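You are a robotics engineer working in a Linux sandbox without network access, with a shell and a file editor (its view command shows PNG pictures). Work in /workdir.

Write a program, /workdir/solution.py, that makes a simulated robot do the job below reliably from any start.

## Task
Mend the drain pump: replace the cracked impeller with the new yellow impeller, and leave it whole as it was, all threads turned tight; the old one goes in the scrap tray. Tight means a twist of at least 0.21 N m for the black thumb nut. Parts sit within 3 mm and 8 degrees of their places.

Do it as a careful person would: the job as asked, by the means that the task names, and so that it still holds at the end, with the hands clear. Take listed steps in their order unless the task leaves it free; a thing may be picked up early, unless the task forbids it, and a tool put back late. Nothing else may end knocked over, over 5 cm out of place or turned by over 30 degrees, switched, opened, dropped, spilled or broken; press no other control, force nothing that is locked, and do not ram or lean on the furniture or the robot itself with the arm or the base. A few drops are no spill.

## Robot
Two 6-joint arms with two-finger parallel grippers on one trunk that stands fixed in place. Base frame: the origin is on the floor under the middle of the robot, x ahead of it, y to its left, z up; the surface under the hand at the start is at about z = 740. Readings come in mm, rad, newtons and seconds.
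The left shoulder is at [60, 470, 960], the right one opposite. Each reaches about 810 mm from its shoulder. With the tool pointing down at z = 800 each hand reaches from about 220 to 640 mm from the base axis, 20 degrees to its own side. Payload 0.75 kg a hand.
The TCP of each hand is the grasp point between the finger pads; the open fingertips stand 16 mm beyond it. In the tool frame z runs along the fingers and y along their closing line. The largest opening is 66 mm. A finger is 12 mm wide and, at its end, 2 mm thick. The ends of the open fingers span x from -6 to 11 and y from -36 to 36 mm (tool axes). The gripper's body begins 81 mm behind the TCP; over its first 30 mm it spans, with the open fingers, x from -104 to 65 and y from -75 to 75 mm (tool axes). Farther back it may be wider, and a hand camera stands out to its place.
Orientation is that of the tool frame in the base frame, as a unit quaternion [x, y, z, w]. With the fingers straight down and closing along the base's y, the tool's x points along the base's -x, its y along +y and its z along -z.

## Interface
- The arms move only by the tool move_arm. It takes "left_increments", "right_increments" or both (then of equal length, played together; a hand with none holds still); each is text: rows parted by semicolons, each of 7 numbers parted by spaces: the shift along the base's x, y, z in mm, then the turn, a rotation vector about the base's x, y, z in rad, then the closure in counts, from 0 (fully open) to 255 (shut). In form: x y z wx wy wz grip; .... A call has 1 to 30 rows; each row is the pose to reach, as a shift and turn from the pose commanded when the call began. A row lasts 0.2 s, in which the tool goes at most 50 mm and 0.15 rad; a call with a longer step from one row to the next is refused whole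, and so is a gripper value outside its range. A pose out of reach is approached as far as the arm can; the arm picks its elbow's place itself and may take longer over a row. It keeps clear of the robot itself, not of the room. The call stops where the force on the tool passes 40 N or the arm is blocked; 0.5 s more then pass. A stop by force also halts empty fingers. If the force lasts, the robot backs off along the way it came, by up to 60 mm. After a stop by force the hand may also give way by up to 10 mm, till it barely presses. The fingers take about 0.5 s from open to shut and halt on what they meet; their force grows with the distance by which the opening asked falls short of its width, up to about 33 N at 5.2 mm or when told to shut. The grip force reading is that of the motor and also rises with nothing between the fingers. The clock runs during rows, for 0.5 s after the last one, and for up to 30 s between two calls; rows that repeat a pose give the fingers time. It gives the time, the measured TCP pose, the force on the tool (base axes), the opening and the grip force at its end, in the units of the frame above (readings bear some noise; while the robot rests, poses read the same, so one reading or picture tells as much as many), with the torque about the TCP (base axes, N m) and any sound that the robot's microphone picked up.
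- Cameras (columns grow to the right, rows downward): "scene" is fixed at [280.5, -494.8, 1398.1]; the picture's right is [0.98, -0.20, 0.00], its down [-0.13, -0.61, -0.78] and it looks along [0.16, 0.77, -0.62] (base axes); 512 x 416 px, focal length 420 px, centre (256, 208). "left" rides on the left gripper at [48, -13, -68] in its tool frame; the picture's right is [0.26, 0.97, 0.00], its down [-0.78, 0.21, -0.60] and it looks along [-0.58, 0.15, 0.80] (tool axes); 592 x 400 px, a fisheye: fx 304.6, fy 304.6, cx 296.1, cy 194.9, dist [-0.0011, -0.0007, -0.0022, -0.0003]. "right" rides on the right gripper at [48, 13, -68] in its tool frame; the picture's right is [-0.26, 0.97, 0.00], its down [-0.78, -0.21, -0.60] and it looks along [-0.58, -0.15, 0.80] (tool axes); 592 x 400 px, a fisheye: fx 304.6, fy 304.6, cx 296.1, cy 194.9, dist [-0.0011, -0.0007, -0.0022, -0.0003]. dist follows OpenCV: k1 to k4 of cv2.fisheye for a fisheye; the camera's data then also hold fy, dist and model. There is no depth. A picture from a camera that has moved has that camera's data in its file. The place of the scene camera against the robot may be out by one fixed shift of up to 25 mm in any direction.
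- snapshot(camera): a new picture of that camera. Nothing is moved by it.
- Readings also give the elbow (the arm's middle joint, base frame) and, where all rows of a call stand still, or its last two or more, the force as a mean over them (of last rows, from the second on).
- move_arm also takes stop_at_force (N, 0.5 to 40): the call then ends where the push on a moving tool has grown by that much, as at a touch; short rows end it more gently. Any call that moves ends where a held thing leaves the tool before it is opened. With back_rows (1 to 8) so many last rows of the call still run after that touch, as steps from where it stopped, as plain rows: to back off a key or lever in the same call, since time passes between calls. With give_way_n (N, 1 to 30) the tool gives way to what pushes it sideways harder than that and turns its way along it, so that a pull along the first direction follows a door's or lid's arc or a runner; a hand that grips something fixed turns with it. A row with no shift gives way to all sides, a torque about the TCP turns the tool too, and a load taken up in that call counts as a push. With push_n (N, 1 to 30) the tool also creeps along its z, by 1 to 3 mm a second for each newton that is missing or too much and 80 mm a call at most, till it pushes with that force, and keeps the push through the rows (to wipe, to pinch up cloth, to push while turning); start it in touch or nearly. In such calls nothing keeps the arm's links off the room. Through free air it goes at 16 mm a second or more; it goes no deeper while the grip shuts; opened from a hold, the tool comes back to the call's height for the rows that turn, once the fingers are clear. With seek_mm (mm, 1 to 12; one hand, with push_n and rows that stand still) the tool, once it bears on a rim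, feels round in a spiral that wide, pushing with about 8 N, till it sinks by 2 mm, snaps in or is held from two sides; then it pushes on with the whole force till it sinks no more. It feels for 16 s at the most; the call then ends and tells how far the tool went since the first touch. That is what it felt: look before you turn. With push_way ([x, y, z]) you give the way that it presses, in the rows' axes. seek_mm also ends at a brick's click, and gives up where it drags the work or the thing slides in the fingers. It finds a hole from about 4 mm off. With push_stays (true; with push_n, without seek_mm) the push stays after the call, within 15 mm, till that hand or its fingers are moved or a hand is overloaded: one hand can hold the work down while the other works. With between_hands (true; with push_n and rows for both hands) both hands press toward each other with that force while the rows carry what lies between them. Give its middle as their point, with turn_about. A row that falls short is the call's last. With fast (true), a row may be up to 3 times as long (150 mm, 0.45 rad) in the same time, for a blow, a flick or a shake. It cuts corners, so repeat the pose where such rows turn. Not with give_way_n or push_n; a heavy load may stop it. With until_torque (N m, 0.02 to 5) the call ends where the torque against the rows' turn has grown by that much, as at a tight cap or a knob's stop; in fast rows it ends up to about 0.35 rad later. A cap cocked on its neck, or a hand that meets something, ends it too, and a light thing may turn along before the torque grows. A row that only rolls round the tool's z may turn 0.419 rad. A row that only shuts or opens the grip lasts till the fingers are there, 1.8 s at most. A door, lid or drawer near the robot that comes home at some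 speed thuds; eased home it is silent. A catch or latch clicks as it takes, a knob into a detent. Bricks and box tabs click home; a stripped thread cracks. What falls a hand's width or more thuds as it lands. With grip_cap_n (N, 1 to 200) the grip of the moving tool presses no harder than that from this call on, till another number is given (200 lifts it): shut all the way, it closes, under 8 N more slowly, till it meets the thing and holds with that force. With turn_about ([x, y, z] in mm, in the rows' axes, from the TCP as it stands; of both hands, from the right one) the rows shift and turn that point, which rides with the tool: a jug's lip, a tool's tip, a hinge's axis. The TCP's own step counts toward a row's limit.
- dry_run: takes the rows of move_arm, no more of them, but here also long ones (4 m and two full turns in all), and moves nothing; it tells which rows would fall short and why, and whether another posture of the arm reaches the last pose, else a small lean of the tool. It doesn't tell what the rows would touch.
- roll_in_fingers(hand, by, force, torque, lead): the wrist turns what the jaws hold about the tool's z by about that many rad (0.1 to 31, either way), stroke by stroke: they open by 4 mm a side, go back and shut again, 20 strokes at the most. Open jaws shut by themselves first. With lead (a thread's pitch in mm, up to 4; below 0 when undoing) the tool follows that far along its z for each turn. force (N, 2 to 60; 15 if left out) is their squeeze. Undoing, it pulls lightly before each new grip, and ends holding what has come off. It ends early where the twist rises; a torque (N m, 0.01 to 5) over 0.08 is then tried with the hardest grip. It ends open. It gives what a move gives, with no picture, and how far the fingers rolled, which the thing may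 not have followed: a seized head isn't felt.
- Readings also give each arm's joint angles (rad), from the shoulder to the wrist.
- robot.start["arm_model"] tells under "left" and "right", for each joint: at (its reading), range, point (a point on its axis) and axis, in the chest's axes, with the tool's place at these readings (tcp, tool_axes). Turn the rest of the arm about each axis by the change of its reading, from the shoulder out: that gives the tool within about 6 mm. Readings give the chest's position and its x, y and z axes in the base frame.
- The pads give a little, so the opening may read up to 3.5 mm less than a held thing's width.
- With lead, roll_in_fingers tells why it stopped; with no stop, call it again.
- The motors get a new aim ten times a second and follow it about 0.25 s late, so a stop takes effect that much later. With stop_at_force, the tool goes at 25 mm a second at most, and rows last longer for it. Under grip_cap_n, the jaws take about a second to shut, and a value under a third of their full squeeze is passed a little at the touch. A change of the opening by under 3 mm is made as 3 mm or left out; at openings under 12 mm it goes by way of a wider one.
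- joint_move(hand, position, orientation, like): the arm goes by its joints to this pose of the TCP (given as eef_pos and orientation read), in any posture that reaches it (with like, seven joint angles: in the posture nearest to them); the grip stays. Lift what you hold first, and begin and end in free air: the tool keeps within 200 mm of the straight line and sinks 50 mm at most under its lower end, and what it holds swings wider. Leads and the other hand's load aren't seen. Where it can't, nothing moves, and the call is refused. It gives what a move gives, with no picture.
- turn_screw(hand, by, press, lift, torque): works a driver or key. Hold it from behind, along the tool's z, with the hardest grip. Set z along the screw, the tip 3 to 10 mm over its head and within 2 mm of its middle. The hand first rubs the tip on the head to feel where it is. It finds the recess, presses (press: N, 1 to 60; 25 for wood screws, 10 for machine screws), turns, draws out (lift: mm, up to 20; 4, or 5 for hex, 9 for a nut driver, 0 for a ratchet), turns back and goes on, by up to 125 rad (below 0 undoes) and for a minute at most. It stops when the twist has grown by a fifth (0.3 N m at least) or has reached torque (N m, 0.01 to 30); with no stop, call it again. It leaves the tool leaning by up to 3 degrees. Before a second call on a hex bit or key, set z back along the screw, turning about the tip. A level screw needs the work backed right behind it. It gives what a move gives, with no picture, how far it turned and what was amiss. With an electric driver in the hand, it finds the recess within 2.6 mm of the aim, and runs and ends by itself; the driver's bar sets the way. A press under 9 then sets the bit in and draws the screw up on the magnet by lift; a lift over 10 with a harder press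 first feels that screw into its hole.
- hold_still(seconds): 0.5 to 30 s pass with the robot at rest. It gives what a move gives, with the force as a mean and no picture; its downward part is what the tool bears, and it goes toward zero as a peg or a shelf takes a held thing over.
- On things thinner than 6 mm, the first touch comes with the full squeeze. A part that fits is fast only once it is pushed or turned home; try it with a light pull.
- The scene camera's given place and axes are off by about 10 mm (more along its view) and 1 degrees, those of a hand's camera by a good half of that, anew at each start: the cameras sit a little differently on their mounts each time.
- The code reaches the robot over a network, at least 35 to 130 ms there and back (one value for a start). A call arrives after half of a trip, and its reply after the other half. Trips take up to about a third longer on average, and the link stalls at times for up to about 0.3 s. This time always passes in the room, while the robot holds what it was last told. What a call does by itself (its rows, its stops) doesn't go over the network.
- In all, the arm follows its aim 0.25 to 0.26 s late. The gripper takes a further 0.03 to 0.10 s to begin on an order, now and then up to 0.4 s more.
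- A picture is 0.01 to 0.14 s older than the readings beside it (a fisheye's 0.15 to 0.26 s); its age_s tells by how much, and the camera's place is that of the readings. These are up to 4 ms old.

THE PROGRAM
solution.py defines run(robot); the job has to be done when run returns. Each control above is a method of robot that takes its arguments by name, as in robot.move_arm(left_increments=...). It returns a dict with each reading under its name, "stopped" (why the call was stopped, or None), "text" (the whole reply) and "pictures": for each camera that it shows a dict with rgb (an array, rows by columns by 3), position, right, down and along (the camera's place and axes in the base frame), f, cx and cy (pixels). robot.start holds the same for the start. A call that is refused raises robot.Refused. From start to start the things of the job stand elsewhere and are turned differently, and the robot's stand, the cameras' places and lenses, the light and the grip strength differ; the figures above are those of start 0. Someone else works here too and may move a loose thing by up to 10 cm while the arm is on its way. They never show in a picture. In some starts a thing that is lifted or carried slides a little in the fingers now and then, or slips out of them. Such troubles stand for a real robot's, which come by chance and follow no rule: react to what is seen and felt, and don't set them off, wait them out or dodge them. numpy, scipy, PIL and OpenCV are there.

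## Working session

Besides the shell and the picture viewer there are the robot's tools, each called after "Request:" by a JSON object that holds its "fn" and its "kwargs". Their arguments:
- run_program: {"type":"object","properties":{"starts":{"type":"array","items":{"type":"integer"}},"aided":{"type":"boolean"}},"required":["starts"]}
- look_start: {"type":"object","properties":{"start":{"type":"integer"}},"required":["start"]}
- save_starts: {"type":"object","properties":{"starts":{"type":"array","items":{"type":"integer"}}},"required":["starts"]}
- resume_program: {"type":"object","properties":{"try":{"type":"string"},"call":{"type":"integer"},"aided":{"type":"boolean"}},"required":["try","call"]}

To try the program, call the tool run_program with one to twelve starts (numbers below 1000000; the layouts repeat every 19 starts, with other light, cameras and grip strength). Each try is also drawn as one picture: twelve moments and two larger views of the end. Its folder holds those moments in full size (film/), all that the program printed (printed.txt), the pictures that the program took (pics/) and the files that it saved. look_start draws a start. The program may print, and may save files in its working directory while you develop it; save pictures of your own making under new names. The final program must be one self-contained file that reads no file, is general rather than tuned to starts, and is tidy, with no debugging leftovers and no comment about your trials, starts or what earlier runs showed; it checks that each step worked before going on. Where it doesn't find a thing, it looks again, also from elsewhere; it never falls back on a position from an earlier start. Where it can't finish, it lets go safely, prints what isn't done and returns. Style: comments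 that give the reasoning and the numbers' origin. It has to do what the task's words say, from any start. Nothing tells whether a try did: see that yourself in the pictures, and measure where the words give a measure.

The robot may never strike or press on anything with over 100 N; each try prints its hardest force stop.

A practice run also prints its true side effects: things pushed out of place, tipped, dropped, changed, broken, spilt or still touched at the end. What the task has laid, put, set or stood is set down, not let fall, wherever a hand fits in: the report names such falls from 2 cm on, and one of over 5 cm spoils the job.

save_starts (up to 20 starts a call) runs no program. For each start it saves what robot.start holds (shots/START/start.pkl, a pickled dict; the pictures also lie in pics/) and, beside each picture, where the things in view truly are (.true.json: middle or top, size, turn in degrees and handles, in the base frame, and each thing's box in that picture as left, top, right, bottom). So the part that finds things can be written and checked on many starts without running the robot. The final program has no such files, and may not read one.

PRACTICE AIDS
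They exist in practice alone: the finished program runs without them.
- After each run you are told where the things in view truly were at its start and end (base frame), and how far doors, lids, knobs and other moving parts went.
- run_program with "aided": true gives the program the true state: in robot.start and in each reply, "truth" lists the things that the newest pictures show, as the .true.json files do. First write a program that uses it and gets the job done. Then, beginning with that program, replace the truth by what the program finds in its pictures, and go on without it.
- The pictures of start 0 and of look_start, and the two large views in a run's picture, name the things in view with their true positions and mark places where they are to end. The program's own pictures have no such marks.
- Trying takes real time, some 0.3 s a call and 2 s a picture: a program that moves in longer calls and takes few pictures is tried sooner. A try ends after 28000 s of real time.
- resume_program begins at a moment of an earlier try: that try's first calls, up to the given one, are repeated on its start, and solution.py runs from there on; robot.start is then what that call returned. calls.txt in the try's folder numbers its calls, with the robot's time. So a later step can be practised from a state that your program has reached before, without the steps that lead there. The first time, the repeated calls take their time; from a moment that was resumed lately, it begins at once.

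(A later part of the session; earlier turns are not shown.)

```bash
cd /workdir/dev; cat src/60_world.py src/70_handling.py
```

```text
# ----------------------------------------------------------------------------- what is where

class Thing:
    """A body whose pose is kept on the bench (on is None), on another thing or in a hand.

    paint is the colour by which it is looked for; it looks the same again after a turn by period.
    """

    def __init__(self, name, solids, belief, paint, period, hold=None):
        self.name, self.solids, self.belief = name, solids, belief
        self.paint, self.period, self.hold = paint, period, hold
        self.on, self.base, self.seated, self.last_place = None, None, False, None
        self.points = np.vstack([s.points for s in solids])

    def put(self, on, base, sigma):
        self.on, self.base, self.seated = on, base, False
        self.belief.forget(self.name, sigma)

    def lose(self):
        if self.known:
            self.last_place = self.xy
        self.on, self.base, self.seated = None, None, False

    @property
    def known(self):
        return self.base is not None

    @property
    def local(self):
        return self.base @ nudge(self.belief[self.name])

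    @property
    def pose(self):
        frame = np.eye(4) if self.on is None else self.on.tool if isinstance(self.on, Arm) else self.on.pose
        return frame @ self.local

    @property
    def xy(self):
        return self.pose[:2, 3]


def standing(shift, spin):
    """Spread of a pose that is unsure on the bench but upright."""
    return [shift, shift, 0.2, 0.002, 0.002, spin]


class World:
    def __init__(self, robot):
        self.robot, self.belief = robot, Belief()
        self.left, self.right = Arm(robot, 'left', self.belief), Arm(robot, 'right', self.belief)
        self.pump = Thing('pump', PUMP, self.belief, 'wood', 2 * np.pi)
        self.housing = Thing('pump housing', HOUSING, self.belief, 'white', 2 * np.pi, HOUSING_HOLD)
        self.nuts = [Thing(name + ' thumb nut', NUT, self.belief, 'black', 0, NUT_HOLD) for name in ('first', 'second')]
        self.old = Thing('cracked impeller', impeller('brown'), self.belief, 'wood', np.pi / 2, IMPELLER_HOLD)
        self.new = Thing('yellow impeller', impeller('yellow'), self.belief, 'yellow', np.pi / 2, IMPELLER_HOLD)
        self.tray = Thing('scrap tray', TRAY, self.belief, 'red', np.pi)
        self.leaflet, self.foot = [], np.zeros((0, 2))
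        self.things = [self.pump, self.housing, *self.nuts, self.old, self.new, self.tray]
        self.seat(self.housing, pose(FLANGE_Z * UP))
        self.seat(self.old, pose(IMPELLER_Z * UP))
        for nut, stud in zip(self.nuts, STUDS):
            self.seat(nut, pose([*stud, NUT_Z]))

    def seat(self, part, place):
        part.put(self.pump, place, [0.1] * 3 + [0.001] * 3)
        part.seated = True

    def placed(self, but=()):
        """The things whose poses are known."""
        return [t for t in self.things if t.known and t not in but and (t.on is not self.pump or self.pump.known)]

    def view(self, arm, picture, thing):
        """The thing, with what is seated on it, in a hand's picture; and the unknowns on which that depends."""
        group = [t for t in self.things if t is thing or (t.on is thing and t.seated)]
        body = [s for t in group for s in (t.solids if t is thing else moved(t.solids, t.local))]
        to_camera = inv(arm.tool @ arm.eye)
        rest = self.placed(but=group)
        others = [s for t in rest if t.on is not arm for s in moved(t.solids, to_camera @ t.pose)]
        blind = moved(fingers(arm.width), inv(arm.eye))
        blind += [s for t in rest if t.on is arm for s in moved(t.solids, to_camera @ t.pose)]
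        if thing.on is arm:
            names = [thing.name]

            def place(x):
                return inv(arm.eye) @ thing.base @ nudge(x)
        else:
            stack = [thing] if thing.on is None else [thing.on, thing]
            names = [arm.lasting, arm.local] + [t.name for t in stack]
            error_map, read = arm.error_map(arm.q), picture.given @ inv(arm.mount)

            def place(x):
                T = inv(offset(read, error_map @ x[:15]) @ arm.eye)
                for t, part in zip(stack, x[15:].reshape(-1, 6)):
                    T = T @ t.base @ nudge(part)
                return T
        return View(picture, body, place, others, blind), *self.belief.part(names)

    def measure(self, arm, picture, thing, wide=False, least=15, calm=np.inf):
        """Fits a thing to a hand's picture and, if it matches, corrects the belief.

        A match has at least so many outline points, and lies at most calm deviations from what was believed.
        """
        view, i, mean, root = self.view(arm, picture, thing)
        if len(view.outline(mean)[0]) < least:
            return None
        start = view.search(mean, root)[0] if wide else mean
        fit = Fit([view], start, mean, root, (8, 5, 3, 2, 2) if wide else (6, 4, 3, 2, 2))
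        if fit.share < 0.6 or fit.count < least or fit.surprise > calm:
            return None if wide else self.measure(arm, picture, thing, True, least, calm)
        self.belief.absorb(i, fit)
        return fit

    def look(self, arm):
        """Takes a picture, and checks by it the thing in the hand and, against the fixed pump, the hand's pose."""
        picture, thing = arm.snapshot(), arm.held
        if thing:
            self.belief.loosen(thing.name, [0.3, 0.1, 0.4, 0.002, 0.003, 0.005])
            if not self.measure(arm, picture, thing, calm=3.5):
                self.belief.loosen(thing.name, [2.5, 0.3, 3.5, 0.02, 0.15, 0.05])      # it has slid
                self.measure(arm, picture, thing, wide=True)
        if self.pump.known:
            self.measure(arm, picture, self.pump, least=40)
        return picture

    def unexplained(self, arm, picture, but=()):
        """Mask of the pixels that neither the fingers nor the things with known poses cover."""
        to_camera = inv(arm.tool @ arm.eye)
        known = [s for t in self.placed(but) for s in moved(t.solids, to_camera @ t.pose)]
        return ~picture.covered(known + moved(fingers(arm.width + 2), inv(arm.eye)))

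    @staticmethod
    def ground(arm, picture, uv, height=0.0):
        """Where these pixels' rays meet a plane at this height over the bench."""
        camera = arm.tool @ arm.eye
        rays = picture.rays(uv) @ camera[:3, :3].T
        return camera[:3, 3] + rays * (BENCH_Z + height - camera[2, 3]) / np.minimum(rays[..., 2:], -1e-3)

    def patches(self, arm, picture, thing):
        """Middles of the patches of a thing's colour that are about its size and have bench around them."""
        size, free = np.ptp(thing.points, axis=0), self.unexplained(arm, picture, but=[thing])
        mask = cv2.morphologyEx((picture.painted(thing.paint) & free).astype(np.uint8), cv2.MORPH_OPEN, np.ones((3, 3)))
        mask = cv2.morphologyEx(mask, cv2.MORPH_CLOSE, np.ones((3 + int(size.max() / 8),) * 2))
        count, labels, stats, middles = cv2.connectedComponentsWithStats(mask)
        bench, found = picture.painted('bench'), []
        for k in range(1, count):
            p = self.ground(arm, picture, middles[k], size[2] / 3)
            scale = np.linalg.norm(p - (arm.tool @ arm.eye)[:3, 3]) / picture.f[0]
            filled = stats[k, cv2.CC_STAT_AREA] * scale ** 2 / (size[0] * size[1])
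            if 0.15 < filled < 3 and 150 < p[0] < 800 and abs(p[1]) < 750:
                distance = cv2.distanceTransform((labels != k).astype(np.uint8), cv2.DIST_L2, 3)
                around = bench[(distance > 3) & (distance < 4 + 8 / scale) & free]
                if around.size and around.mean() > 0.35:        # unlike the pictures on the leaflet
                    found.append((abs(np.log(filled)) - around.mean(), p[:2]))
        return [p for _, p in sorted(found, key=lambda f: f[0])[:3]]

    def find(self, arm, picture, thing):
        """Looks for a thing anywhere on the bench in this picture, turned any way."""
        thing.lose()
        size, tries, fits = np.ptp(thing.points, axis=0).max(), [], []
        middle = (thing.points.min(0) + thing.points.max(0)) / 2 * [1, 1, 0]
        for xy in self.patches(arm, picture, thing):
            for yaw in np.linspace(0, thing.period, max(4, round(thing.period / 0.8)) if thing.period else 1, endpoint=False):
                thing.put(None, upright([*xy, BENCH_Z], yaw) @ pose(-middle), standing(0.2 * size, 0.25))
                view, _, mean, root = self.view(arm, picture, thing)
                x, cost = view.search(mean, root, rounds=5, count=100)
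                tries.append((cost, thing.base, x))
        for cost, base, x in sorted(tries, key=lambda t: t[0])[:4]:
            thing.put(None, base, standing(0.2 * size, 0.25))
            view, i, mean, root = self.view(arm, picture, thing)
            fit = Fit([view], x, mean, root, (8, 5, 3, 2, 2))
            if fit.share > 0.7 and fit.count >= 15:
                fits.append((fit.share - 0.02 * fit.surprise, base, fit))
        thing.base = None
        if fits:
            _, base, fit = max(fits, key=lambda f: f[0])
            thing.put(None, base, standing(0.2 * size, 0.25))
            self.belief.absorb(i, fit)
        return bool(fits)

    def trace_leaflet(self, arm, picture):
        """Finds the line on which the leaflet's white sheet meets the bench."""
        free = self.unexplained(arm, picture)
        sheet = cv2.morphologyEx((picture.painted('white') & free).astype(np.uint8), cv2.MORPH_OPEN, np.ones((5, 5)))
        _, labels, stats, _ = cv2.connectedComponentsWithStats(sheet)
        sheet = (stats[:, cv2.CC_STAT_AREA] > 2000)[labels] & (labels > 0)
        bench = picture.painted('bench') & free
        # The picture's top is toward the robot.
        v, u = np.nonzero(sheet[5:] & ~sheet[4:-1] & bench[:-5])
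        points = self.ground(arm, picture, np.column_stack([u, v + 4.5]))[:, :2]
        self.foot = np.vstack([self.foot, points[(points[:, 0] < 1000) & (np.abs(points[:, 1]) < 650)]])
        best = 40
        for yaw in np.arange(-0.7, 0.7, 0.02) if len(self.foot) else ():
            x, y = (self.foot @ turn(yaw * UP)[:2, :2]).T
            for front in np.arange(400, 900, 4.0):
                on_line = np.abs(x - front) < 6
                if on_line.sum() > best:
                    best, (low, high) = on_line.sum(), np.percentile(y[on_line], [3, 97])
                    # It is 430 mm wide; what has not been seen of it may lie to either side.
                    self.leaflet = moved(leaflet(min(low, high - 430), max(high, low + 430)),
                                         upright(BENCH_Z * UP, yaw) @ pose([front, 0, 0]))


# ----------------------------------------------------------------------------- fetching and putting down

SIDE = {'left': 1, 'right': -1}
PARKED = {'left': (320, 450, 980), 'right': (300, -380, 980)}
# Places, high over the leaflet's top, from which the hand cameras see all of the bench that is within reach.
LOOKOUTS = [('left', 430, 110), ('left', 270, 200), ('right', 330, -100), ('left', 330, 420), ('right', 250, -130),
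            ('left', 500, 330), ('right', 470, -200), ('right', 330, -330), ('left', 250, 80), ('left', 520, 200)]
LOOKOUT_Z, OVERVIEW_Z = 1030.0, 900.0


class Handling(World):
    def __init__(self, robot):
        super().__init__(robot)
        self.arms = [self.left, self.right]
        self.active, self.taken_spots = None, []

    def obstacles(self, but=()):
        return self.leaflet + [s for t in self.placed(but) if t.on not in self.arms for s in moved(t.solids, t.pose)]

    @staticmethod
    def hand(arm):
        return GRIPPER + fingers(arm.width) + (moved(arm.held.solids, arm.held.local) if arm.held else [])

    def cruise(self, arm, T):
        """Up, across and down to T, no higher than it takes to pass 18 mm over everything."""
        hand, obstacles, A = self.hand(arm), self.obstacles(), arm.tool
        low = max(A[2, 3], T[2, 3])
        for z in np.arange(low, max(low + 1, 1050), 15):
            up = arm.line(arm.eased(raised(A, z - A[2, 3])), near=True)
            across = arm.line(arm.eased(raised(T, z - T[2, 3])), start=up[-1])
            if all(clearance(moved(hand, arm.tool_at(q)), obstacles, 18) >= 18 for q in up[-1:] + across):
                break
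        # A pose is repeated at each corner, since the arm trails its aim and would cut it.
        arm.follow(up + up[-1:] + across + across[-1:] + arm.line(arm.eased(T), 25, across[-1], near=True))

    def park(self, arm):
        self.cruise(arm, pose(PARKED[arm.side], DOWN))

    def travel(self, arm, T):
        """Moves one hand to T, with the other one out of the way."""
        if self.active not in (None, arm):
            self.park(self.active)
        self.active = arm
        self.cruise(arm, T)

    def wake(self):
        """Gets both arms ready: known commands, and cameras placed against the fingers over the plain bench."""
        for arm in self.arms:
            arm.sync()
        for arm, places in ((self.right, ((300, -220), (360, -150), (270, -120))),
                            (self.left, ((320, 430), (290, 350), (380, 470)))):
            for xy in places:
                self.cruise(arm, pose([*xy, 960], DOWN))
                if arm.calibrate():
                    break
            else:
                raise Trouble('the %s camera does not see its fingers' % arm.side)
            self.park(arm)

    def survey(self, wanted):
        """Looks over the bench from one place after the other till these things are found."""
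        for side, x, y in LOOKOUTS:
            if all(thing.known for thing in wanted):
                return
            arm = getattr(self, side)
            self.travel(arm, pose([x, y, LOOKOUT_Z], DOWN))
            if not arm.held:
                arm.jaws(OPEN)
            picture = self.look(arm)
            for thing in wanted:
                if not thing.known:
                    self.find(arm, picture, thing)
            if self.pump.known:
                self.trace_leaflet(arm, picture)
        missing = [thing.name for thing in wanted if not thing.known]
        if missing:
            raise Trouble('not found: ' + ', '.join(missing))

    def nearest_arm(self, xy):
        return min(self.arms, key=lambda arm: np.linalg.norm(arm.chain.shoulder[:2] - xy))

    def locate(self, arm, thing):
        """Finds a loose thing anew, since it may have been moved: from above its last place, then from all round."""
        xy = thing.xy if thing.known else thing.last_place
        for shift, roll in (((-20, 0), 0), ((-60, 50), -0.8), ((-60, -50), 0.8)) if xy is not None else ():
            self.travel(arm, arm.facing(np.r_[xy + shift, OVERVIEW_Z + 50 * abs(roll)], roll))
            if not arm.held:
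                arm.jaws(OPEN)
            if self.find(arm, self.look(arm), thing):
                return
        self.survey([thing])

    def plan_grasp(self, arm, thing, keyed):
        """Cost and pose of the best grasp: clear of everything, with little lean and, if keyed, square to the thing."""
        p = apply(thing.pose, thing.hold.height * UP)
        square = wrap(yaw_of(thing.pose) - yaw_of(arm.facing(p) @ pose(R=DOWN)) + np.arange(4) * thing.period)
        options = []
        for roll in [*np.arange(-2.5, 2.6, 0.25), *square[np.abs(square) < 2.8]]:
            for lean in np.r_[0, -np.arange(0.02, 0.1, 0.02), -np.arange(0.1, 0.7, 0.05), np.arange(0.05, 0.7, 0.05)]:
                G = arm.facing(p, roll) @ pose(R=turn([0, lean, 0])) @ pose(-PAD)
                if arm.spare_reach(G) > 2:
                    again = keyed and (roll not in square or abs(lean) > 0.05)      # it would need a second grasp
                    options.append((0.4 * abs(roll) + 6 * abs(lean) + 2 * again, G))
        hand, obstacles, best = GRIPPER + fingers(thing.hold.opening), self.obstacles(but=[thing]), (np.inf, None)
        for cost, G in sorted(options, key=lambda option: option[0]):
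            if cost >= best[0]:
                break
            room = min(clearance(moved(hand, raised(G, z)), obstacles, 12) for z in (0, 25))
            if room > 1 and cost + 0.4 * (12 - room) < best[0]:
                best = cost + 0.4 * (12 - room), G
        return best

    def grip(self, arm, thing, grasp):
        """From just above, goes down round a thing and shuts on it; grasp() gives the pose as it is then believed."""
        arm.go(raised(grasp(), 2), PAD, step=8)
        if arm.force[2] > TOUCH + 4:
            raise Trouble('a finger came down on something at the ' + thing.name)
        picture = self.look(arm)
        if not thing.seated:
            self.belief.loosen(thing.name, standing(0.7, 0.01))
            if not self.measure(arm, picture, thing, calm=5):
                raise Trouble('the %s is not between the fingers' % thing.name)
        arm.settle(grasp(), PAD, within=1.0)
        self.shut(arm, thing)

    @staticmethod
    def shut(arm, thing):
        arm.jaws(0)
        if abs(arm.width - thing.hold.width) > 3:
            arm.jaws(thing.hold.opening)
            raise Trouble('the grip on the %s has the wrong width' % thing.name)

    @staticmethod
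    def attach(arm, thing):
        """From now on the thing rides in the hand; shutting has centred it between the pads."""
        local = inv(arm.tool) @ thing.pose
        local[1, 3] -= apply(local, thing.hold.height * UP)[1]
        thing.put(arm, local, [0.8, 0.4, 1.0, 0.012, 0.012, 0.03])
        arm.held = thing

    def pick(self, thing, keyed=False, prefer=None):
        """Takes a loose thing off the bench with the arm that gets at it best."""
        prefer = prefer or self.left
        xy = thing.xy if thing.known else thing.last_place
        within = xy is not None and np.linalg.norm(prefer.chain.shoulder[:2] - xy) < 690
        self.locate(prefer if within or xy is None else self.nearest_arm(xy), thing)
        arm = None
        for _ in range(5):
            plans = [(*self.plan_grasp(a, thing, keyed), a) for a in self.arms]
            cost, G, best = min(plans, key=lambda plan: plan[0] + 1.5 * (plan[2] is not (arm or prefer)))
            if G is None:
                raise Trouble('no hand gets at the ' + thing.name)
            miss = gap(best.eased(raised(G, 30)), best.tool)
            if arm is best and np.linalg.norm(miss[:2]) < 8 and np.linalg.norm(miss[3:]) < 0.3:
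                break
            arm = best
            self.travel(arm, raised(G, 30))
            arm.jaws(thing.hold.opening)
            if not self.find(arm, self.look(arm), thing):
                raise Trouble('the %s is no longer where it was seen' % thing.name)
        else:
            raise Trouble('the views of the %s do not agree' % thing.name)
        relative = inv(thing.pose) @ G
        self.grip(arm, thing, lambda: thing.pose @ relative)
        self.attach(arm, thing)
        arm.go(raised(arm.tool, 25), PAD)
        self.look(arm)

    def carried_to(self, arm, xy, z):
        """The tool's pose that stands the held thing upright there, with the wrist turned as it is now."""
        def bearing(p):
            return np.arctan2(*(p - arm.chain.shoulder[:2])[::-1])

        thing = arm.held
        return upright([*xy, z], yaw_of(thing.pose) + bearing(xy) - bearing(thing.xy)) @ inv(thing.local)

    def free_spot(self, arm, users):
        """The nearest place on the bench with room for the hand, and within easy reach of these arms."""
        hand, obstacles = self.hand(arm), self.obstacles()
        room = [cylinder(0, 0, 65, 0, 60, 'bench')]
        spots = [np.array([x, y], float) for x in range(310, 570, 20) for y in range(-200, 570, 20)]
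        for xy in sorted(spots, key=lambda xy: np.linalg.norm(xy - arm.held.xy)):
            if (all(290 < np.linalg.norm(xy - user.chain.shoulder[:2]) < 570 for user in users)
                    and all(np.linalg.norm(xy - other) > 70 for other in self.taken_spots)
                    and clearance(moved(room, pose([*xy, BENCH_Z])), obstacles, 20) >= 20
                    and clearance(moved(hand, self.carried_to(arm, xy, BENCH_Z)), obstacles, 25) >= 25):
                return xy
        raise Trouble('no free place for the ' + arm.held.name)

    def is_bare(self, arm, picture, xy):
        """Whether all that the picture shows of the bench within 45 mm of a place is bare."""
        disc = np.array([(*(xy + r * p), BENCH_Z) for r in range(5, 50, 5) for p in ring(0, 0, 1.0)])
        uv = picture.project(apply(inv(arm.tool @ arm.eye), disc))
        u, v = uv[picture.inside(uv, 1)].round().astype(int).T
        seen = self.unexplained(arm, picture)[v, u]
        return seen.sum() > 30 and picture.painted('bench')[v, u][seen].mean() > 0.93

    def lower(self, arm, floor):
        """Lowers the held thing till the surface at this height bears it, lets go and draws the hand up."""
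        thing = arm.held

        def height():
            return apply(thing.pose, thing.points)[:, 2].min() - floor

        arm.go(raised(arm.tool, 7 - height()), PAD, step=8)
        if arm.slide(-height() - 10, TOUCH, PAD, chunk=4) or height() > 7:
            raise Trouble('the %s does not come to rest where the surface should be' % thing.name)
        arm.relax()
        place = upright([*thing.xy, floor], yaw_of(thing.pose))
        arm.held = None
        thing.put(None, place, standing(2, 0.05))
        arm.jaws(thing.hold.opening + 4)
        arm.go(raised(arm.tool, 40), PAD, step=12)

    def put_down(self, arm, users):
        """Stands the held thing on a free place of the bench."""
        for _ in range(6):
            xy = self.free_spot(arm, users)
            self.travel(arm, self.carried_to(arm, xy, BENCH_Z + 45))
            if self.is_bare(arm, self.look(arm), xy):
                break
            self.taken_spots.append(xy)
        else:
            raise Trouble('no bare place for the ' + arm.held.name)
        arm.go(self.carried_to(arm, xy, BENCH_Z + 20), PAD)
        self.lower(arm, BENCH_Z)
```

```bash
cd /workdir/dev; cat src/80_job.py; cat harness.py h2.py e12.py last.sh
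```

```text
# ----------------------------------------------------------------------------- the job

STROKE = 2.85                           # the last joint turns from minus this to plus this; its range is 3.05
LEAD = 2 * STROKE / (2 * np.pi)         # mm that a nut travels in a stroke: the thread's pitch is 1 mm
THREAD = 6.0                            # mm of thread over a nut's seat; above that the stud is plain
TWIST = 0.33                            # N m: half as much again as asked, and below the 0.5 at which the pads slip
FIRM = 35.0                             # N as read: 25 for a push fit and the friction, short of the stop at 40


class Job(Handling):
    def __init__(self, robot):
        super().__init__(robot)
        self.seats = {part: part.local for part in (self.housing, self.old, *self.nuts)}
        self.seats[self.new] = self.seats[self.old]
        self.tight, self.scrapped = set(), False

    def height(self, part):
        """How far a part is over its seat."""
        return (inv(self.pump.pose @ self.seats[part]) @ part.pose)[2, 3]

    def study(self):
        """Finds the things, then views the pump from three sides, which tells how the left hand truly leans."""
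        self.survey([self.pump, self.new, self.tray])
        arm = self.left
        for shift, roll in (((-70, -30, 210), 0.7), ((-30, 60, 190), -0.5), ((-50, 0, 180), 0.2)):
            self.travel(arm, arm.facing(self.pump.pose[:3, 3] + shift, roll))
            picture = arm.snapshot()
            if not self.measure(arm, picture, self.pump, least=40):
                self.pump.lose()
                raise Trouble('the pump is not where it was seen')
            self.trace_leaflet(arm, picture)

    def grip_seated(self, part, roll=None):
        """Grips a part on the pump: a nut with the last joint at roll, another part square to the pump."""
        arm = self.left

        def grasp():
            p = apply(part.pose, part.hold.height * UP)
            return (pose(p, self.pump.pose[:3, :3] @ DOWN) if roll is None else arm.facing(p, roll)) @ pose(-PAD)

        self.travel(arm, raised(grasp(), 35))
        arm.jaws(part.hold.opening)
        self.look(arm)
        self.grip(arm, part, grasp)

    def turn_nut(self, nut, angle):
        """Rolls the last joint, with the nut in its grip, to this angle, and keeps count of the nut's height."""
        arm = self.left
        before, lift = arm.q[5], (angle - arm.q[5]) / (2 * np.pi)
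        arm.roll(angle, lift)
        height = np.clip(self.height(nut) + (arm.q[5] - before) / (2 * np.pi), 0, THREAD)
        self.seat(nut, raised(self.seats[nut], height))
        if abs(arm.width - nut.hold.width) > 3:
            raise Trouble('the fingers slipped on the ' + nut.name)

    def regrip_nut(self, nut, angle):
        arm = self.left
        arm.jaws(nut.hold.opening - 3)
        arm.roll(angle)
        grasp = pose(apply(nut.pose, nut.hold.height * UP), arm.facing(nut.pose[:3, 3], angle)[:3, :3]) @ pose(-PAD)
        miss = apply(grasp, PAD) - apply(arm.tool, PAD)
        if np.linalg.norm(miss[:2]) > 2 or abs(miss[2]) > 2:
            arm.settle(grasp, PAD, within=1.0)
        self.shut(arm, nut)

    def unscrew(self, nut):
        arm = self.left
        if nut.seated:
            self.grip_seated(nut, -STROKE)
            for _ in range(14):
                self.turn_nut(nut, STROKE)
                # Once the thread should have run out, a light pull tells whether it has.
                if self.height(nut) > THREAD - 0.01:
                    before = inv(arm.tool) @ nut.pose
                    if arm.slide(4, 12, PAD):
                        break
                    arm.relax()
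                self.regrip_nut(nut, -STROKE)
            else:
                raise Trouble('the %s does not come off' % nut.name)
            nut.put(None, arm.tool @ before, standing(1, 0.1))
            self.attach(arm, nut)
            self.draw_off(nut, STUD_TOP - NUT_Z)
        if nut.on is arm:
            self.put_down(arm, [arm])

    def draw_off(self, part, top):
        """Draws the held part straight up till it is clear of its studs or its shaft, whose top is this far over the seat."""
        if not self.left.slide(top + 5 - self.height(part), FIRM, PAD, chunk=8):
            raise Trouble('the %s sticks' % part.name)
        self.left.go(raised(self.left.tool, 15), PAD)

    def take_off(self, part, top):
        self.grip_seated(part)
        self.attach(self.left, part)
        self.draw_off(part, top)

    def open_pump(self):
        if self.housing.seated:
            self.take_off(self.housing, STUD_TOP - FLANGE_Z)
        if self.left.held:
            self.put_down(self.left, [self.left])

    def scrap(self):
        """Takes the cracked impeller to the tray; if that lies beyond one arm's reach, the other takes it over on the bench."""
        old, tray = self.old, self.tray
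        if old.seated:
            self.take_off(old, SHAFT_TOP - IMPELLER_Z)
        for _ in range(4):
            xy = tray.xy if tray.known else tray.last_place
            if old.on not in self.arms:
                self.pick(old, prefer=self.nearest_arm(xy))
            arm = old.on
            if arm is self.nearest_arm(xy) or np.linalg.norm(xy - arm.chain.shoulder[:2]) < 635:
                self.locate(arm, tray)
                if np.linalg.norm(tray.xy - xy) < 30:
                    break
            else:
                self.put_down(arm, self.arms)
        else:
            raise Trouble('no hand gets the cracked impeller to the tray')
        self.travel(arm, self.carried_to(arm, tray.xy, BENCH_Z + 55))
        self.belief.loosen(tray.name, standing(3, 0.03))
        if not self.measure(arm, self.look(arm), tray, least=30, calm=5):
            raise Trouble('the tray is no longer under the hand')
        arm.go(self.carried_to(arm, tray.xy, BENCH_Z + 35), PAD)
        self.lower(arm, BENCH_Z + TRAY_FLOOR)
        old.put(tray, inv(tray.pose) @ old.pose, standing(3, 0.1))

    def squarely_held(self, part):
        """Whether the part sits in the left hand as a push straight down needs it."""
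        if part.on is not self.left:
            return False
        local = part.local @ pose(R=DOWN)
        pads = apply(inv(part.local), PAD)
        square = not part.period or abs(wrap(yaw_of(local), part.period)) < 0.25
        return square and tilt_of(local) < 0.09 and abs(pads[2] - part.hold.height) < 3.5 and abs(local[0, 3]) < 4

    def fetch(self, part):
        for _ in range(5):
            if self.squarely_held(part):
                return
            if part.on in self.arms:
                self.put_down(part.on, [self.left, part.on])
            self.pick(part, keyed=part.period > 0)
        raise Trouble('the %s does not sit squarely in the hand' % part.name)

    def put_on(self, part, top, bottom, force, roll=None):
        """Sets a part over its shaft or studs and pushes it down from top to bottom, both as heights over its seat."""
        arm = self.left
        self.fetch(part)
        if part.period:
            # Of the turns in which it looks the same, the one nearest to the hand's usual turn.
            spin = -part.period * np.round(yaw_of(part.local @ pose(R=DOWN)) / -part.period)
        else:
            seat = self.pump.pose @ self.seats[part]
            spin = yaw_of(inv(seat) @ arm.facing(seat[:3, 3], roll) @ part.local)

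        def over(height):
            return self.pump.pose @ self.seats[part] @ upright(height * UP, spin) @ inv(part.local)

        self.travel(arm, over(top + 28))
        self.look(arm)
        arm.go(over(top + 7), part.local[:3, 3], step=7)
        self.look(arm)
        if not self.squarely_held(part):
            raise Trouble('the %s has slid in the fingers' % part.name)
        base = part.local[:3, 3]
        arm.settle(over(top + 5), base, within=0.6, height=2)
        if arm.slide(top - 4 - self.height(part), force, base, chunk=3):
            arm.slide(bottom - 6 - self.height(part), force, base, chunk=7)
        arm.relax()
        self.look(arm)
        if self.height(part) > bottom + 2.5:
            raise Trouble('the %s stops %.0f mm short of its seat' % (part.name, self.height(part) - bottom))
        arm.held = None
        self.seat(part, raised(self.seats[part], bottom))

    def let_go(self, part):
        self.left.jaws(part.hold.opening)
        self.left.go(raised(self.left.tool, 35), PAD, step=12)

    def fit_impeller(self):
        if not self.new.seated:
            self.put_on(self.new, SHAFT_TOP - IMPELLER_Z, 0, FIRM)
            self.let_go(self.new)

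    def close_pump(self):
        if not self.housing.seated:
            self.put_on(self.housing, STUD_TOP - FLANGE_Z, 0, 16)
            self.let_go(self.housing)

    def screw_on(self, nut):
        arm = self.left
        if nut.seated:
            self.grip_seated(nut, STROKE)
        else:
            self.put_on(nut, STUD_TOP - NUT_Z, THREAD, 10, STROKE)
        while self.height(nut) > LEAD + 0.3:
            self.turn_nut(nut, -STROKE)
            self.regrip_nut(nut, STROKE)
        # The rest goes in small steps. The twist grows by about 1 N m a rad once the nut is on its seat.
        readings = []
        for _ in range(8):
            while arm.aim[5] > 0.2 - STROKE:
                friction = max(0.1, np.median([r for r in readings if r < 0.22] or [0.14]))
                twist = readings[-1] - friction if readings else 0.1
                if twist > TWIST:
                    self.tight.add(nut)
                    arm.roll(arm.q[5])
                    self.let_go(nut)
                    return
                self.turn_nut(nut, arm.aim[5] - (0.18 if twist < 0.06 else 0.05))
                readings.append(arm.torque[2])
            self.regrip_nut(nut, STROKE)
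            readings.append(0.22)
        raise Trouble('the %s does not get tight' % nut.name)

    def recover(self):
        """After trouble: draws the hand up, and opens it unless it carries something."""
        arm = self.active
        if arm is None:
            return
        arm.relax()
        if arm.held:
            arm.slide(20, FIRM, PAD)
        else:
            arm.jaws(max(arm.width, 42))
            arm.go(raised(arm.tool, max(0, min(40, OVERVIEW_Z + 30 - arm.tool[2, 3]))), PAD)

    def attempt(self, step, *parts):
        """Runs a step, up to six times; each step goes on from whatever state the things are in."""
        for count in range(6):
            try:
                if count:
                    self.recover()
                step(*parts)
                return True
            except (Trouble, self.robot.Refused) as why:
                print('Trouble:', why)
        return False

    def steps(self):
        first, second = self.nuts
        return [('get ready', self.wake), ('find the things', self.study),
                ('take off the first nut', self.unscrew, first), ('take off the second nut', self.unscrew, second),
                ('lift off the housing', self.open_pump), ('scrap the cracked impeller', self.scrap),
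                ('fit the yellow impeller', self.fit_impeller), ('put the housing back', self.close_pump),
                ('screw on the first nut', self.screw_on, first), ('screw on the second nut', self.screw_on, second)]


# development only: logs calls, saves overlays and checkpoints
import pickle, os, sys, time
np.set_printoptions(precision=2, suppress=True, linewidth=200)
_LOG=open('log.txt','w')
def log(*a): print(*a,file=_LOG,flush=True)
class Spy:
    def __init__(s,robot,n=0): s._r=robot; s.start=robot.start; s.Refused=robot.Refused; s.n=n; s.truth=robot.start.get('truth'); s.clock=0
    def __getattr__(s,name):
        f=getattr(s._r,name)
        def call(**kw):
            s.n+=1; r=f(**kw)
            s.clock=r.get('clock',s.clock)
            if r.get('truth'): s.truth=r['truth']
            if name=='snapshot':
                s.last=r['pictures'][kw['camera']]; return r
            if name=='hold_still': return r
            extra=[l for l in r['text'].split('\n') if not l.startswith(('left_','right_','chest','clock','left joints allow','right joints allow','truth'))]
            side=kw.get('hand') or ('right' if 'right_increments' in kw else 'left')
            o={k:v for k,v in kw.items() if 'increments' not in k}
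            if name!='dry_run': log(f"  #{s.n} {s.clock:.1f} {name} {side[0]} {o or ''} p{r[side+'_eef_pos']} w{r[side+'_gripper_width']} g{r[side+'_grasp_force']} F{r[side+'_force']} T{r[side+'_torque']}",r['stopped'] or '',extra or '')
            return r
        return call
_Pinit=Picture.__init__
def _pi(self,data): _Pinit(self,data); self.data=data; self.n=SPY.n if 'SPY' in globals() else 0
Picture.__init__=_pi
_Finit=Fit.__init__
_cnt=[0]
def overlay(view,x,sc=2):
    pic=view.picture; im=cv2.resize(((pic.data['rgb']/255)**0.75*255).astype(np.uint8),None,fx=sc,fy=sc,interpolation=cv2.INTER_CUBIC)
    P,uv,n,w=view.edges(x,2); q=pic.project(apply(view.place(x),P)); r=((q-uv)*n).sum(1)
    for a,b,c in zip(q,w,r): cv2.circle(im,tuple(np.round(((a+.5)*sc-.5)*8).astype(int)),8,(255,0,0) if b==0 else (0,255,0) if abs(c)<1 else (255,0,255),-1,cv2.LINE_AA,3)
    return im[:,:,::-1]
def _fi(self,views,start,mean,root,reaches,*a,**k):
    _Finit(self,views,start,mean,root,reaches,*a,**k); _cnt[0]+=1
    os.makedirs('fit',exist_ok=True); name='fit/%04d_%03d'%(views[-1].picture.n,_cnt[0])
    if os.environ.get('NOFIT')!='1':
        cv2.imwrite(name+'.jpg',overlay(views[-1],self.x),[1,88])
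    self.name=name; self.T=views[-1].place(self.x)
    log(f'    {name} share {self.share:.2f} n {self.count} surprise {self.surprise:.1f}')
Fit.__init__=_fi
_meas=World.measure
def _m(self,arm,picture,thing,*a,**k):
    before=inv(arm.tool)@thing.pose
    fit=_meas(self,arm,picture,thing,*a,**k)
    after=inv(arm.tool)@thing.pose
    if fit is not None and not hasattr(fit,'logged'):
        fit.logged=1; g=gap(after,before)
        log('    meas',thing.name,'change',g[:3],np.degrees(g[3:]),'at',thing.pose[:3,3],np.degrees(rotvec(thing.pose)),*(['in hand',after[:3,3],np.degrees(rotvec(after[:3,:3]@DOWN))] if thing.on is arm else []))
        os.makedirs('obs',exist_ok=True)
        pickle.dump(dict(pic=picture.data,thing=thing.name,eye=arm.eye,width=arm.width,q=arm.q,tool=arm.tool,held=arm.held and arm.held.name,
            poses={t.name:inv(arm.tool@arm.eye)@t.pose for t in self.placed()},seated=[t.name for t in self.things if t.seated]),open('obs/'+fit.name[4:]+'.pkl','wb'))
    elif fit is None: log('    meas',thing.name,'FAILED')
    return fit
World.measure=_m
class _P(pickle.Pickler):
    def persistent_id(s,o):
        if isinstance(o,Spy): return 'robot'
        if isinstance(o,type) and globals().get(o.__name__) is o and o.__module__==Spy.__module__: return 'cls:'+o.__name__
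class _U(pickle.Unpickler):
    def persistent_load(s,p): return SPY if p=='robot' else globals()[p[4:]]
    def find_class(s,m,n):
        return globals()[n] if n in globals() and isinstance(globals()[n],type) else super().find_class(m,n)
def checkpoint(w,tag):
    log(f'== checkpoint {tag} call {SPY.n} t {SPY.clock}')
    try:
        with open(f'ck_{tag}.pkl','wb') as f: _P(f).dump((SPY.n,w))
    except Exception as e: log('checkpoint failed',e)
def restore(path):
    n,w=_U(open(path,'rb')).load(); SPY.n=n; return w
def spy(robot):
    global SPY
    SPY=Spy(robot); return SPY
def say(arm,tag,T=None):
    g=gap(arm.tool,T if T is not None else pose(R=DOWN)); log(tag,'tool' if T is None else 'miss',g[:3],np.degrees(g[3:]),'bias',arm.bias*1000)
def tr(name=''): return [(t['name'][:9],t['centre'],t['yaw'],t['tilt']) for t in (SPY.truth or []) if name in t['name'] and 'tilt' in t and 'leaf' not in t['name']]
def _wrap(cls,name,after=None):
    f=getattr(cls,name)
    def g(self,*a,**k):
        d=' '.join(x.name if isinstance(x,Thing) else x.side if isinstance(x,Arm) else '%.1f'%x if isinstance(x,(int,float)) else '' for x in a)
        n0=SPY.n
        try: r=f(self,*a,**k)
        except Trouble as e:
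            if not hasattr(e,'seen'): e.seen=1; log(f'! #{SPY.n} {SPY.clock:.0f}s in {name} {d}: {e}')
            raise
        log(f'> #{SPY.n} ({SPY.n-n0}) {name} {d} ->',r if isinstance(r,(bool,np.bool_)) else '',after(self,*a,**k) if after else '')
        return r
    setattr(cls,name,g)
def _miss(a,T,point=(0,0,0),*x,**k): T=a.eased(T,point); return (apply(T,point)-apply(a.tool,point)).round(1)
_wrap(Arm,'settle',_miss); _wrap(Arm,'slide',lambda a,*x,**k:(a.force,a.tool[:3,3].round(1)))
_wrap(Arm,'calibrate',lambda a:gap(a.eye,a.mount)[:3].round(1))
def _th(w,arm,pic,t): return (t.pose[:3,3].round(1),round(np.degrees(yaw_of(t.pose))),tr(t.name.split()[-1])) if t.known else tr(t.name.split()[-1])
_wrap(World,'find',_th)
def _lk(w,arm):
    t=arm.held
    if t: return (t.name,'local',t.local[:3,3].round(1),np.degrees(rotvec(t.local[:3,:3]@DOWN)).round(0),'rel',(inv(w.pump.pose@w.seats[t])@t.pose)[:3,3].round(1),tr(t.name.split()[-1])) 
    return ''
_wrap(World,'look',_lk)
for n in ('pick','put_down','lower','grip','travel'): _wrap(Handling,n)
for n in ('put_on','draw_off','regrip_nut'): _wrap(Job,n)
_tn=Job.turn_nut
def _t(self,nut,angle): _tn(self,nut,angle); log('  turn %.2f tz %.2f w %.1f h %.2f'%(angle,self.left.torque[2],self.left.width,self.height(nut)))
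Job.turn_nut=_t
def go_on(job,first=0,last=99):
    for k,(name,step,*parts) in enumerate(job.steps()):
        if not first<=k<=last: continue
        checkpoint(job,str(k)); log('=== step',k,name)
        if not job.attempt(step,*parts): print('NOT DONE',name); return False
    return True
def run(robot):
    robot=spy(robot); job=Job(robot)
    if go_on(job): job.park(job.left); print('done',SPY.n)
#!/bin/bash
cd /workdir/runs; echo /workdir/runs/$(ls -d */ | tail -1)
```

```bash
cd /workdir/runs/019_start4; ls; grep -E '^(>|!|===|==)' log.txt | cut -c1-170 | head -120
```

```text
calls.txt
ck_0.pkl
ck_1.pkl
ck_2.pkl
ck_3.pkl
ck_4.pkl
ck_5.pkl
film
film.png
fit
log.txt
obs
pics
printed.txt
solution.py
== checkpoint 0 call 0 t 0
=== step 0 get ready
> #12 (9) calibrate  -> False [0. 0. 0.]
> #22 (9) calibrate  -> True [-6.6  2.9  0.2]
> #33 (9) calibrate  -> True [ 2.7 -9.  -4. ]
== checkpoint 1 call 34 t 37.7
=== step 1 find the things
> #35 (1) travel left  ->  
> #38 (2) look left ->  
> #38 (0) find left  pump -> True (array([478.9, 194.4, 740. ]), 3, [('pump hous', [506.0, 200.0, 846.0], -90.0, 0)])
> #38 (0) find left  yellow impeller -> False [('yellow im', [367.0, 51.0, 754.0], 63.0, 0)]
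> #38 (0) find left  scrap tray -> True (array([ 434.7, -171.1,  740. ]), 93, [('scrap tra', [428.0, -159.0, 755.0], -90.0, 0)])
> #39 (1) travel left  ->  
> #42 (2) look left ->  
> #42 (0) find left  yellow impeller -> True (array([361.6,  44.7, 740. ]), 63, [('yellow im', [367.0, 51.0, 754.0], 63.0, 0)])
> #43 (1) travel left  ->  
> #46 (1) travel left  ->  
> #49 (1) travel left  ->  
== checkpoint 2 call 51 t 65.1
=== step 2 take off the first nut
> #52 (1) travel left  ->  
> #55 (2) look left ->  
> #58 (2) look left ->  
> #59 (1) settle   ->  [ 0.6 -0.7  0.6]
> #60 (5) grip left first thumb nut  ->  
> #64 (3) regrip_nut first thumb nut -2.9 ->  
> #68 (3) regrip_nut first thumb nut -2.9 ->  
> #72 (3) regrip_nut first thumb nut -2.9 ->  
> #76 (3) regrip_nut first thumb nut -2.9 ->  
> #80 (3) regrip_nut first thumb nut -2.9 ->  
> #85 (2) settle   ->  [-0.1  0.3  0.9]
> #86 (5) regrip_nut first thumb nut -2.9 ->  
> #88 (1) slide 4.0 12.0  -> True (array([ 0.3,  0.3, -4.9]), array([474.6, 247. , 879.5]))
> #89 (1) slide 8.3 35.0  -> True (array([ 1.4, -0.9, -4.1]), array([476.2, 246.4, 888.7]))
> #90 (2) draw_off first thumb nut 14.0 ->  
> #91 (1) travel left  ->  
> #93 (2) look left ->  ('first thumb nut', 'local', array([ 0. , -0.1, 21.1]), array([  1.,   0., 132.]), 'rel', array([ -5. , 135.2, -63.9]), [('black thu', [473.0, 388
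> #98 (3) slide -16.6 7.0  -> False (array([-5.1,  1.6, 11.3]), array([471.1, 378.4, 760.7]))
> #101 (7) lower left 740.0 ->  
> #101 (11) put_down left  ->  
== checkpoint 3 call 101 t 158.5
=== step 3 take off the second nut
> #103 (2) travel left  ->  
> #106 (2) look left ->  
> #109 (2) look left ->  
> #109 (0) settle   ->  [ 0.6  0.4 -0.6]
> #110 (4) grip left second thumb nut  ->  
> #119 (6) settle   ->  [ 0.7 -0.4 -0.8]
> #120 (9) regrip_nut second thumb nut -2.9 ->  
> #124 (3) regrip_nut second thumb nut -2.9 ->  
> #128 (3) regrip_nut second thumb nut -2.9 ->  
> #132 (1) settle   ->  [-0.2  0.4  1. ]
> #133 (4) regrip_nut second thumb nut -2.9 ->  
> #138 (2) settle   ->  [ 0.4 -0.  -0.9]
> #139 (5) regrip_nut second thumb nut -2.9 ->  
> #143 (1) settle   ->  [ 0.1 -0.1 -0.2]
> #144 (4) regrip_nut second thumb nut -2.9 ->  
> #146 (1) slide 4.0 12.0  -> True (array([ 0.1, -0.9, -3.9]), array([474.4, 139. , 880.5]))
> #147 (1) slide 7.4 35.0  -> True (array([-0.7,  1.3, -3.5]), array([475. , 137.8, 891.1]))
> #148 (2) draw_off second thumb nut 14.0 ->  
> #149 (1) travel left  ->  
> #151 (2) look left ->  ('second thumb nut', 'local', array([ 0.8, -0.2, 20.8]), array([  1.,   0., 121.]), 'rel', array([-144.8,   20. ,  -62.9]), [('black thu', [472.0
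> #156 (3) slide -17.0 7.0  -> False (array([-1.8,  2.4, 11.5]), array([330.3, 159.4, 760.7]))
> #159 (7) lower left 740.0 ->  
> #159 (11) put_down left  ->  
== checkpoint 4 call 159 t 263.1
=== step 4 lift off the housing
> #160 (1) travel left  ->  
> #163 (2) look left ->  
> #166 (2) look left ->  
> #166 (0) settle   ->  [ 0.6 -0.4  0.5]
> #167 (4) grip left pump housing  ->  
> #173 (6) slide 49.0 35.0  -> True (array([ 0.8,  0.8, -3.8]), array([485.9, 192.7, 918.9]))
> #174 (7) draw_off pump housing 44.0 ->  
> #175 (1) travel left  ->  
> #177 (2) look left ->  ('pump housing', 'local', array([-0.7, -0.1, 51.4]), array([ 0., -0., -0.]), 'rel', array([-158.6,   64.8,  -33.1]), [('pump hous', [348.0, 263.0
> #181 (2) slide -17.2 7.0  -> False (array([ 0.3,  0.6, 11.5]), array([329.2, 259.6, 791.8]))
> #184 (6) lower left 740.0 ->  
> #184 (10) put_down left  ->  
== checkpoint 5 call 184 t 295.1
=== step 5 scrap the cracked impeller
> #185 (1) travel left  ->  
> #188 (2) look left ->  
> #191 (2) look left ->  
> #193 (2) settle   ->  [-0.5 -0.8 -0.1]
> #194 (6) grip left cracked impeller  ->  
! #207 319s in slide 20.5 35.0 : stopped in row 2 (left hand): the arm was blocked; the commanded pose is now the measured one
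> #210 (2) slide 20.0 35.0  -> True (array([-0.1, -0.5, -3.9]), array([492.6, 188.8, 885. ]))
! #210 322s in put_down left : no free place for the cracked impeller
> #214 (3) slide 20.0 35.0  -> True (array([ 0.3, -0.5, -4.4]), array([492.1, 189.1, 907.4]))
! #214 326s in put_down left : no free place for the cracked impeller
> #218 (3) slide 20.0 35.0  -> True (array([ 0.2, -0.8, -4.4]), array([490.5, 190.3, 929.9]))
! #218 330s in put_down left : no free place for the cracked impeller
> #222 (3) slide 20.0 35.0  -> True (array([ 0.7, -0.6, -3.9]), array([489.1, 190.6, 952.3]))
! #222 334s in put_down left : no free place for the cracked impeller
> #226 (3) slide 20.0 35.0  -> True (array([-4.3,  2.7, -3.7]), array([489. , 190.7, 971.4]))
! #226 337s in put_down left : no free place for the cracked impeller
```

```bash
cd /workdir/runs/019_start4; awk '/#19[0-9] |#20[0-9] |#210 /' log.txt | cut -c1-260; grep -E 'look left' log.txt | tail -4 | cut -c1-400; cat printed.txt
```

```text
> #191 (2) look left ->  
  #192 304.4 move_arm l  p[490.9, 200.0, 854.5] w33.9 g0.2 F[0.9, -1.3, 2.8] T[0.09, 0.05, 0.05]  
  #193 305.3 move_arm l  p[490.7, 199.8, 853.6] w33.9 g0.2 F[0.1, 0.6, 2.5] T[0.07, -0.04, 0.02]  
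> #193 (2) settle   ->  [-0.5 -0.8 -0.1]
  #194 306.6 move_arm l  p[490.4, 199.4, 853.8] w13.9 g33.2 F[2.0, -0.2, 2.7] T[-0.03, -0.03, 0.08]  
> #194 (6) grip left cracked impeller  ->  
  #195 307.6 move_arm l  p[490.0, 199.5, 854.1] w13.9 g33.3 F[1.2, -1.9, -17.0] T[-0.15, -0.34, 0.0]  
  #196 308.6 move_arm l  p[489.9, 199.5, 854.3] w13.9 g32.8 F[5.5, -3.1, -22.1] T[0.16, 0.1, -0.07]  
  #197 309.5 move_arm l  p[490.0, 199.3, 855.2] w13.9 g33.4 F[2.7, -1.7, -23.7] T[0.17, 0.0, -0.05]  
  #198 310.5 move_arm l  p[490.1, 199.3, 855.2] w13.9 g33.1 F[3.0, -1.0, -24.2] T[0.01, -0.03, -0.03]  
  #199 311.5 move_arm l  p[490.3, 199.1, 856.0] w13.9 g33.1 F[5.2, -2.5, -26.3] T[0.16, -0.03, -0.01]  
  #200 312.5 move_arm l  p[490.6, 198.9, 857.0] w13.9 g32.7 F[5.0, -2.7, -25.5] T[0.1, 0.09, -0.04]  
  #201 313.5 move_arm l  p[490.6, 198.9, 857.0] w13.9 g33.0 F[9.4, -4.9, -26.6] T[0.15, 0.25, -0.05]  
  #202 314.4 move_arm l  p[490.9, 198.9, 858.2] w13.9 g32.6 F[6.9, -4.1, -26.9] T[0.17, 0.11, -0.01]  
  #203 315.4 move_arm l  p[490.9, 198.9, 858.2] w13.9 g33.3 F[8.8, -4.9, -27.3] T[0.08, 0.08, -0.02]  
  #204 316.4 move_arm l  p[490.9, 198.6, 859.4] w13.9 g33.2 F[7.8, -4.0, -28.7] T[0.0, -0.02, -0.04]  
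  #205 317.4 move_arm l  p[490.9, 198.6, 859.5] w13.9 g32.5 F[10.5, -6.5, -27.7] T[0.14, 0.14, -0.02]  
  #206 318.5 move_arm l  p[491.3, 198.7, 860.5] w13.9 g33.4 F[5.1, -3.7, 4.5] T[0.14, 0.18, 0.05] stopped in row 2 (left hand): the arm was blocked; the commanded pose is now the measured one ['stops so far: 1', 'stopped in row 2 (left hand): the arm was block
  #207 319.3 joint_move l {'hand': 'left', 'position': [495.60087484594226, 196.2831473756659, 875.6319542576126], 'orientation': [-0.02008262279791312, 0.99956979892454, 0.005481262658830917, 0.020660617105409677], 'like': [0.574, 0.649, 0.0, 1.272, -0.035, 1
! #207 319s in slide 20.5 35.0 : stopped in row 2 (left hand): the arm was blocked; the commanded pose is now the measured one
  #208 320.1 move_arm l  p[491.2, 198.7, 860.6] w13.9 g33.1 F[0.2, -0.4, 1.1] T[-0.03, -0.07, 0.06]  ['stops so far: 1']
  #209 321.1 move_arm l  p[490.3, 198.9, 862.0] w13.9 g33.0 F[-0.3, 0.2, -12.9] T[-0.08, -0.2, 0.02]  ['stops so far: 1']
  #210 322.1 move_arm l  p[496.5, 195.1, 885.0] w13.9 g32.7 F[-0.1, -0.5, -3.9] T[0.01, 0.11, 0.01]  ['stops so far: 1']
> #210 (2) slide 20.0 35.0  -> True (array([-0.1, -0.5, -3.9]), array([492.6, 188.8, 885. ]))
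! #210 322s in put_down left : no free place for the cracked impeller
> #166 (2) look left ->  
> #177 (2) look left ->  ('pump housing', 'local', array([-0.7, -0.1, 51.4]), array([ 0., -0., -0.]), 'rel', array([-158.6,   64.8,  -33.1]), [('pump hous', [348.0, 263.0, 812.0], -95.0, 0)])
> #188 (2) look left ->  
> #191 (2) look left ->  
Trouble: stopped in row 2 (left hand): the arm was blocked; the commanded pose is now the measured one
Trouble: no free place for the cracked impeller
Trouble: no free place for the cracked impeller
Trouble: no free place for the cracked impeller
Trouble: no free place for the cracked impeller
Trouble: no free place for the cracked impeller
NOT DONE scrap the cracked impeller
```

View /workdir/runs/019_start4/film.png

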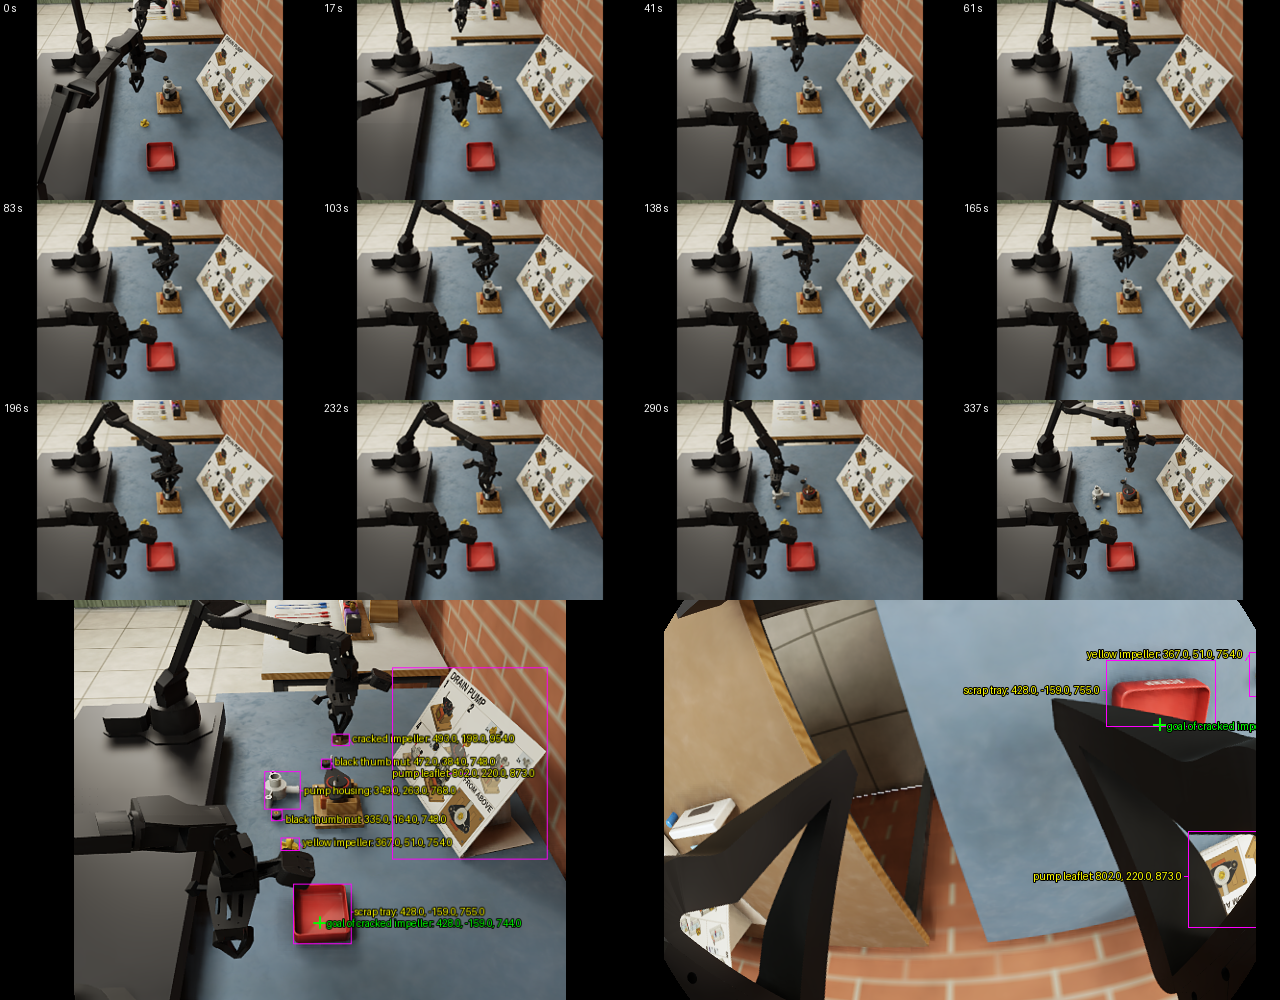

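```bash
cd /workdir/runs/019_start4; sed -n '193,211p' calls.txt | cut -c1-330; grep -l blocked /workdir/runs/*/log.txt /workdir/runs/*/printed.txt; grep -h "arm was blocked" log.txt | head -1 | cut -c200-900
```

```text
193 305.3 s move_arm
194 306.6 s move_arm
195 307.6 s move_arm
196 308.6 s move_arm
197 309.5 s move_arm
198 310.5 s move_arm
199 311.5 s move_arm
200 312.5 s move_arm
201 313.5 s move_arm
202 314.4 s move_arm
203 315.4 s move_arm
204 316.4 s move_arm
205 317.4 s move_arm
206 318.5 s move_arm
207 319.3 s joint_move
208 320.1 s move_arm
209 321.1 s move_arm
210 322.1 s move_arm
211 322.9 s move_arm
/workdir/runs/019_start4/log.txt
/workdir/runs/019_start4/printed.txt
 so far: 1', 'stopped in row 2 (left hand): the arm was blocked; the commanded pose is now the measured one']
```

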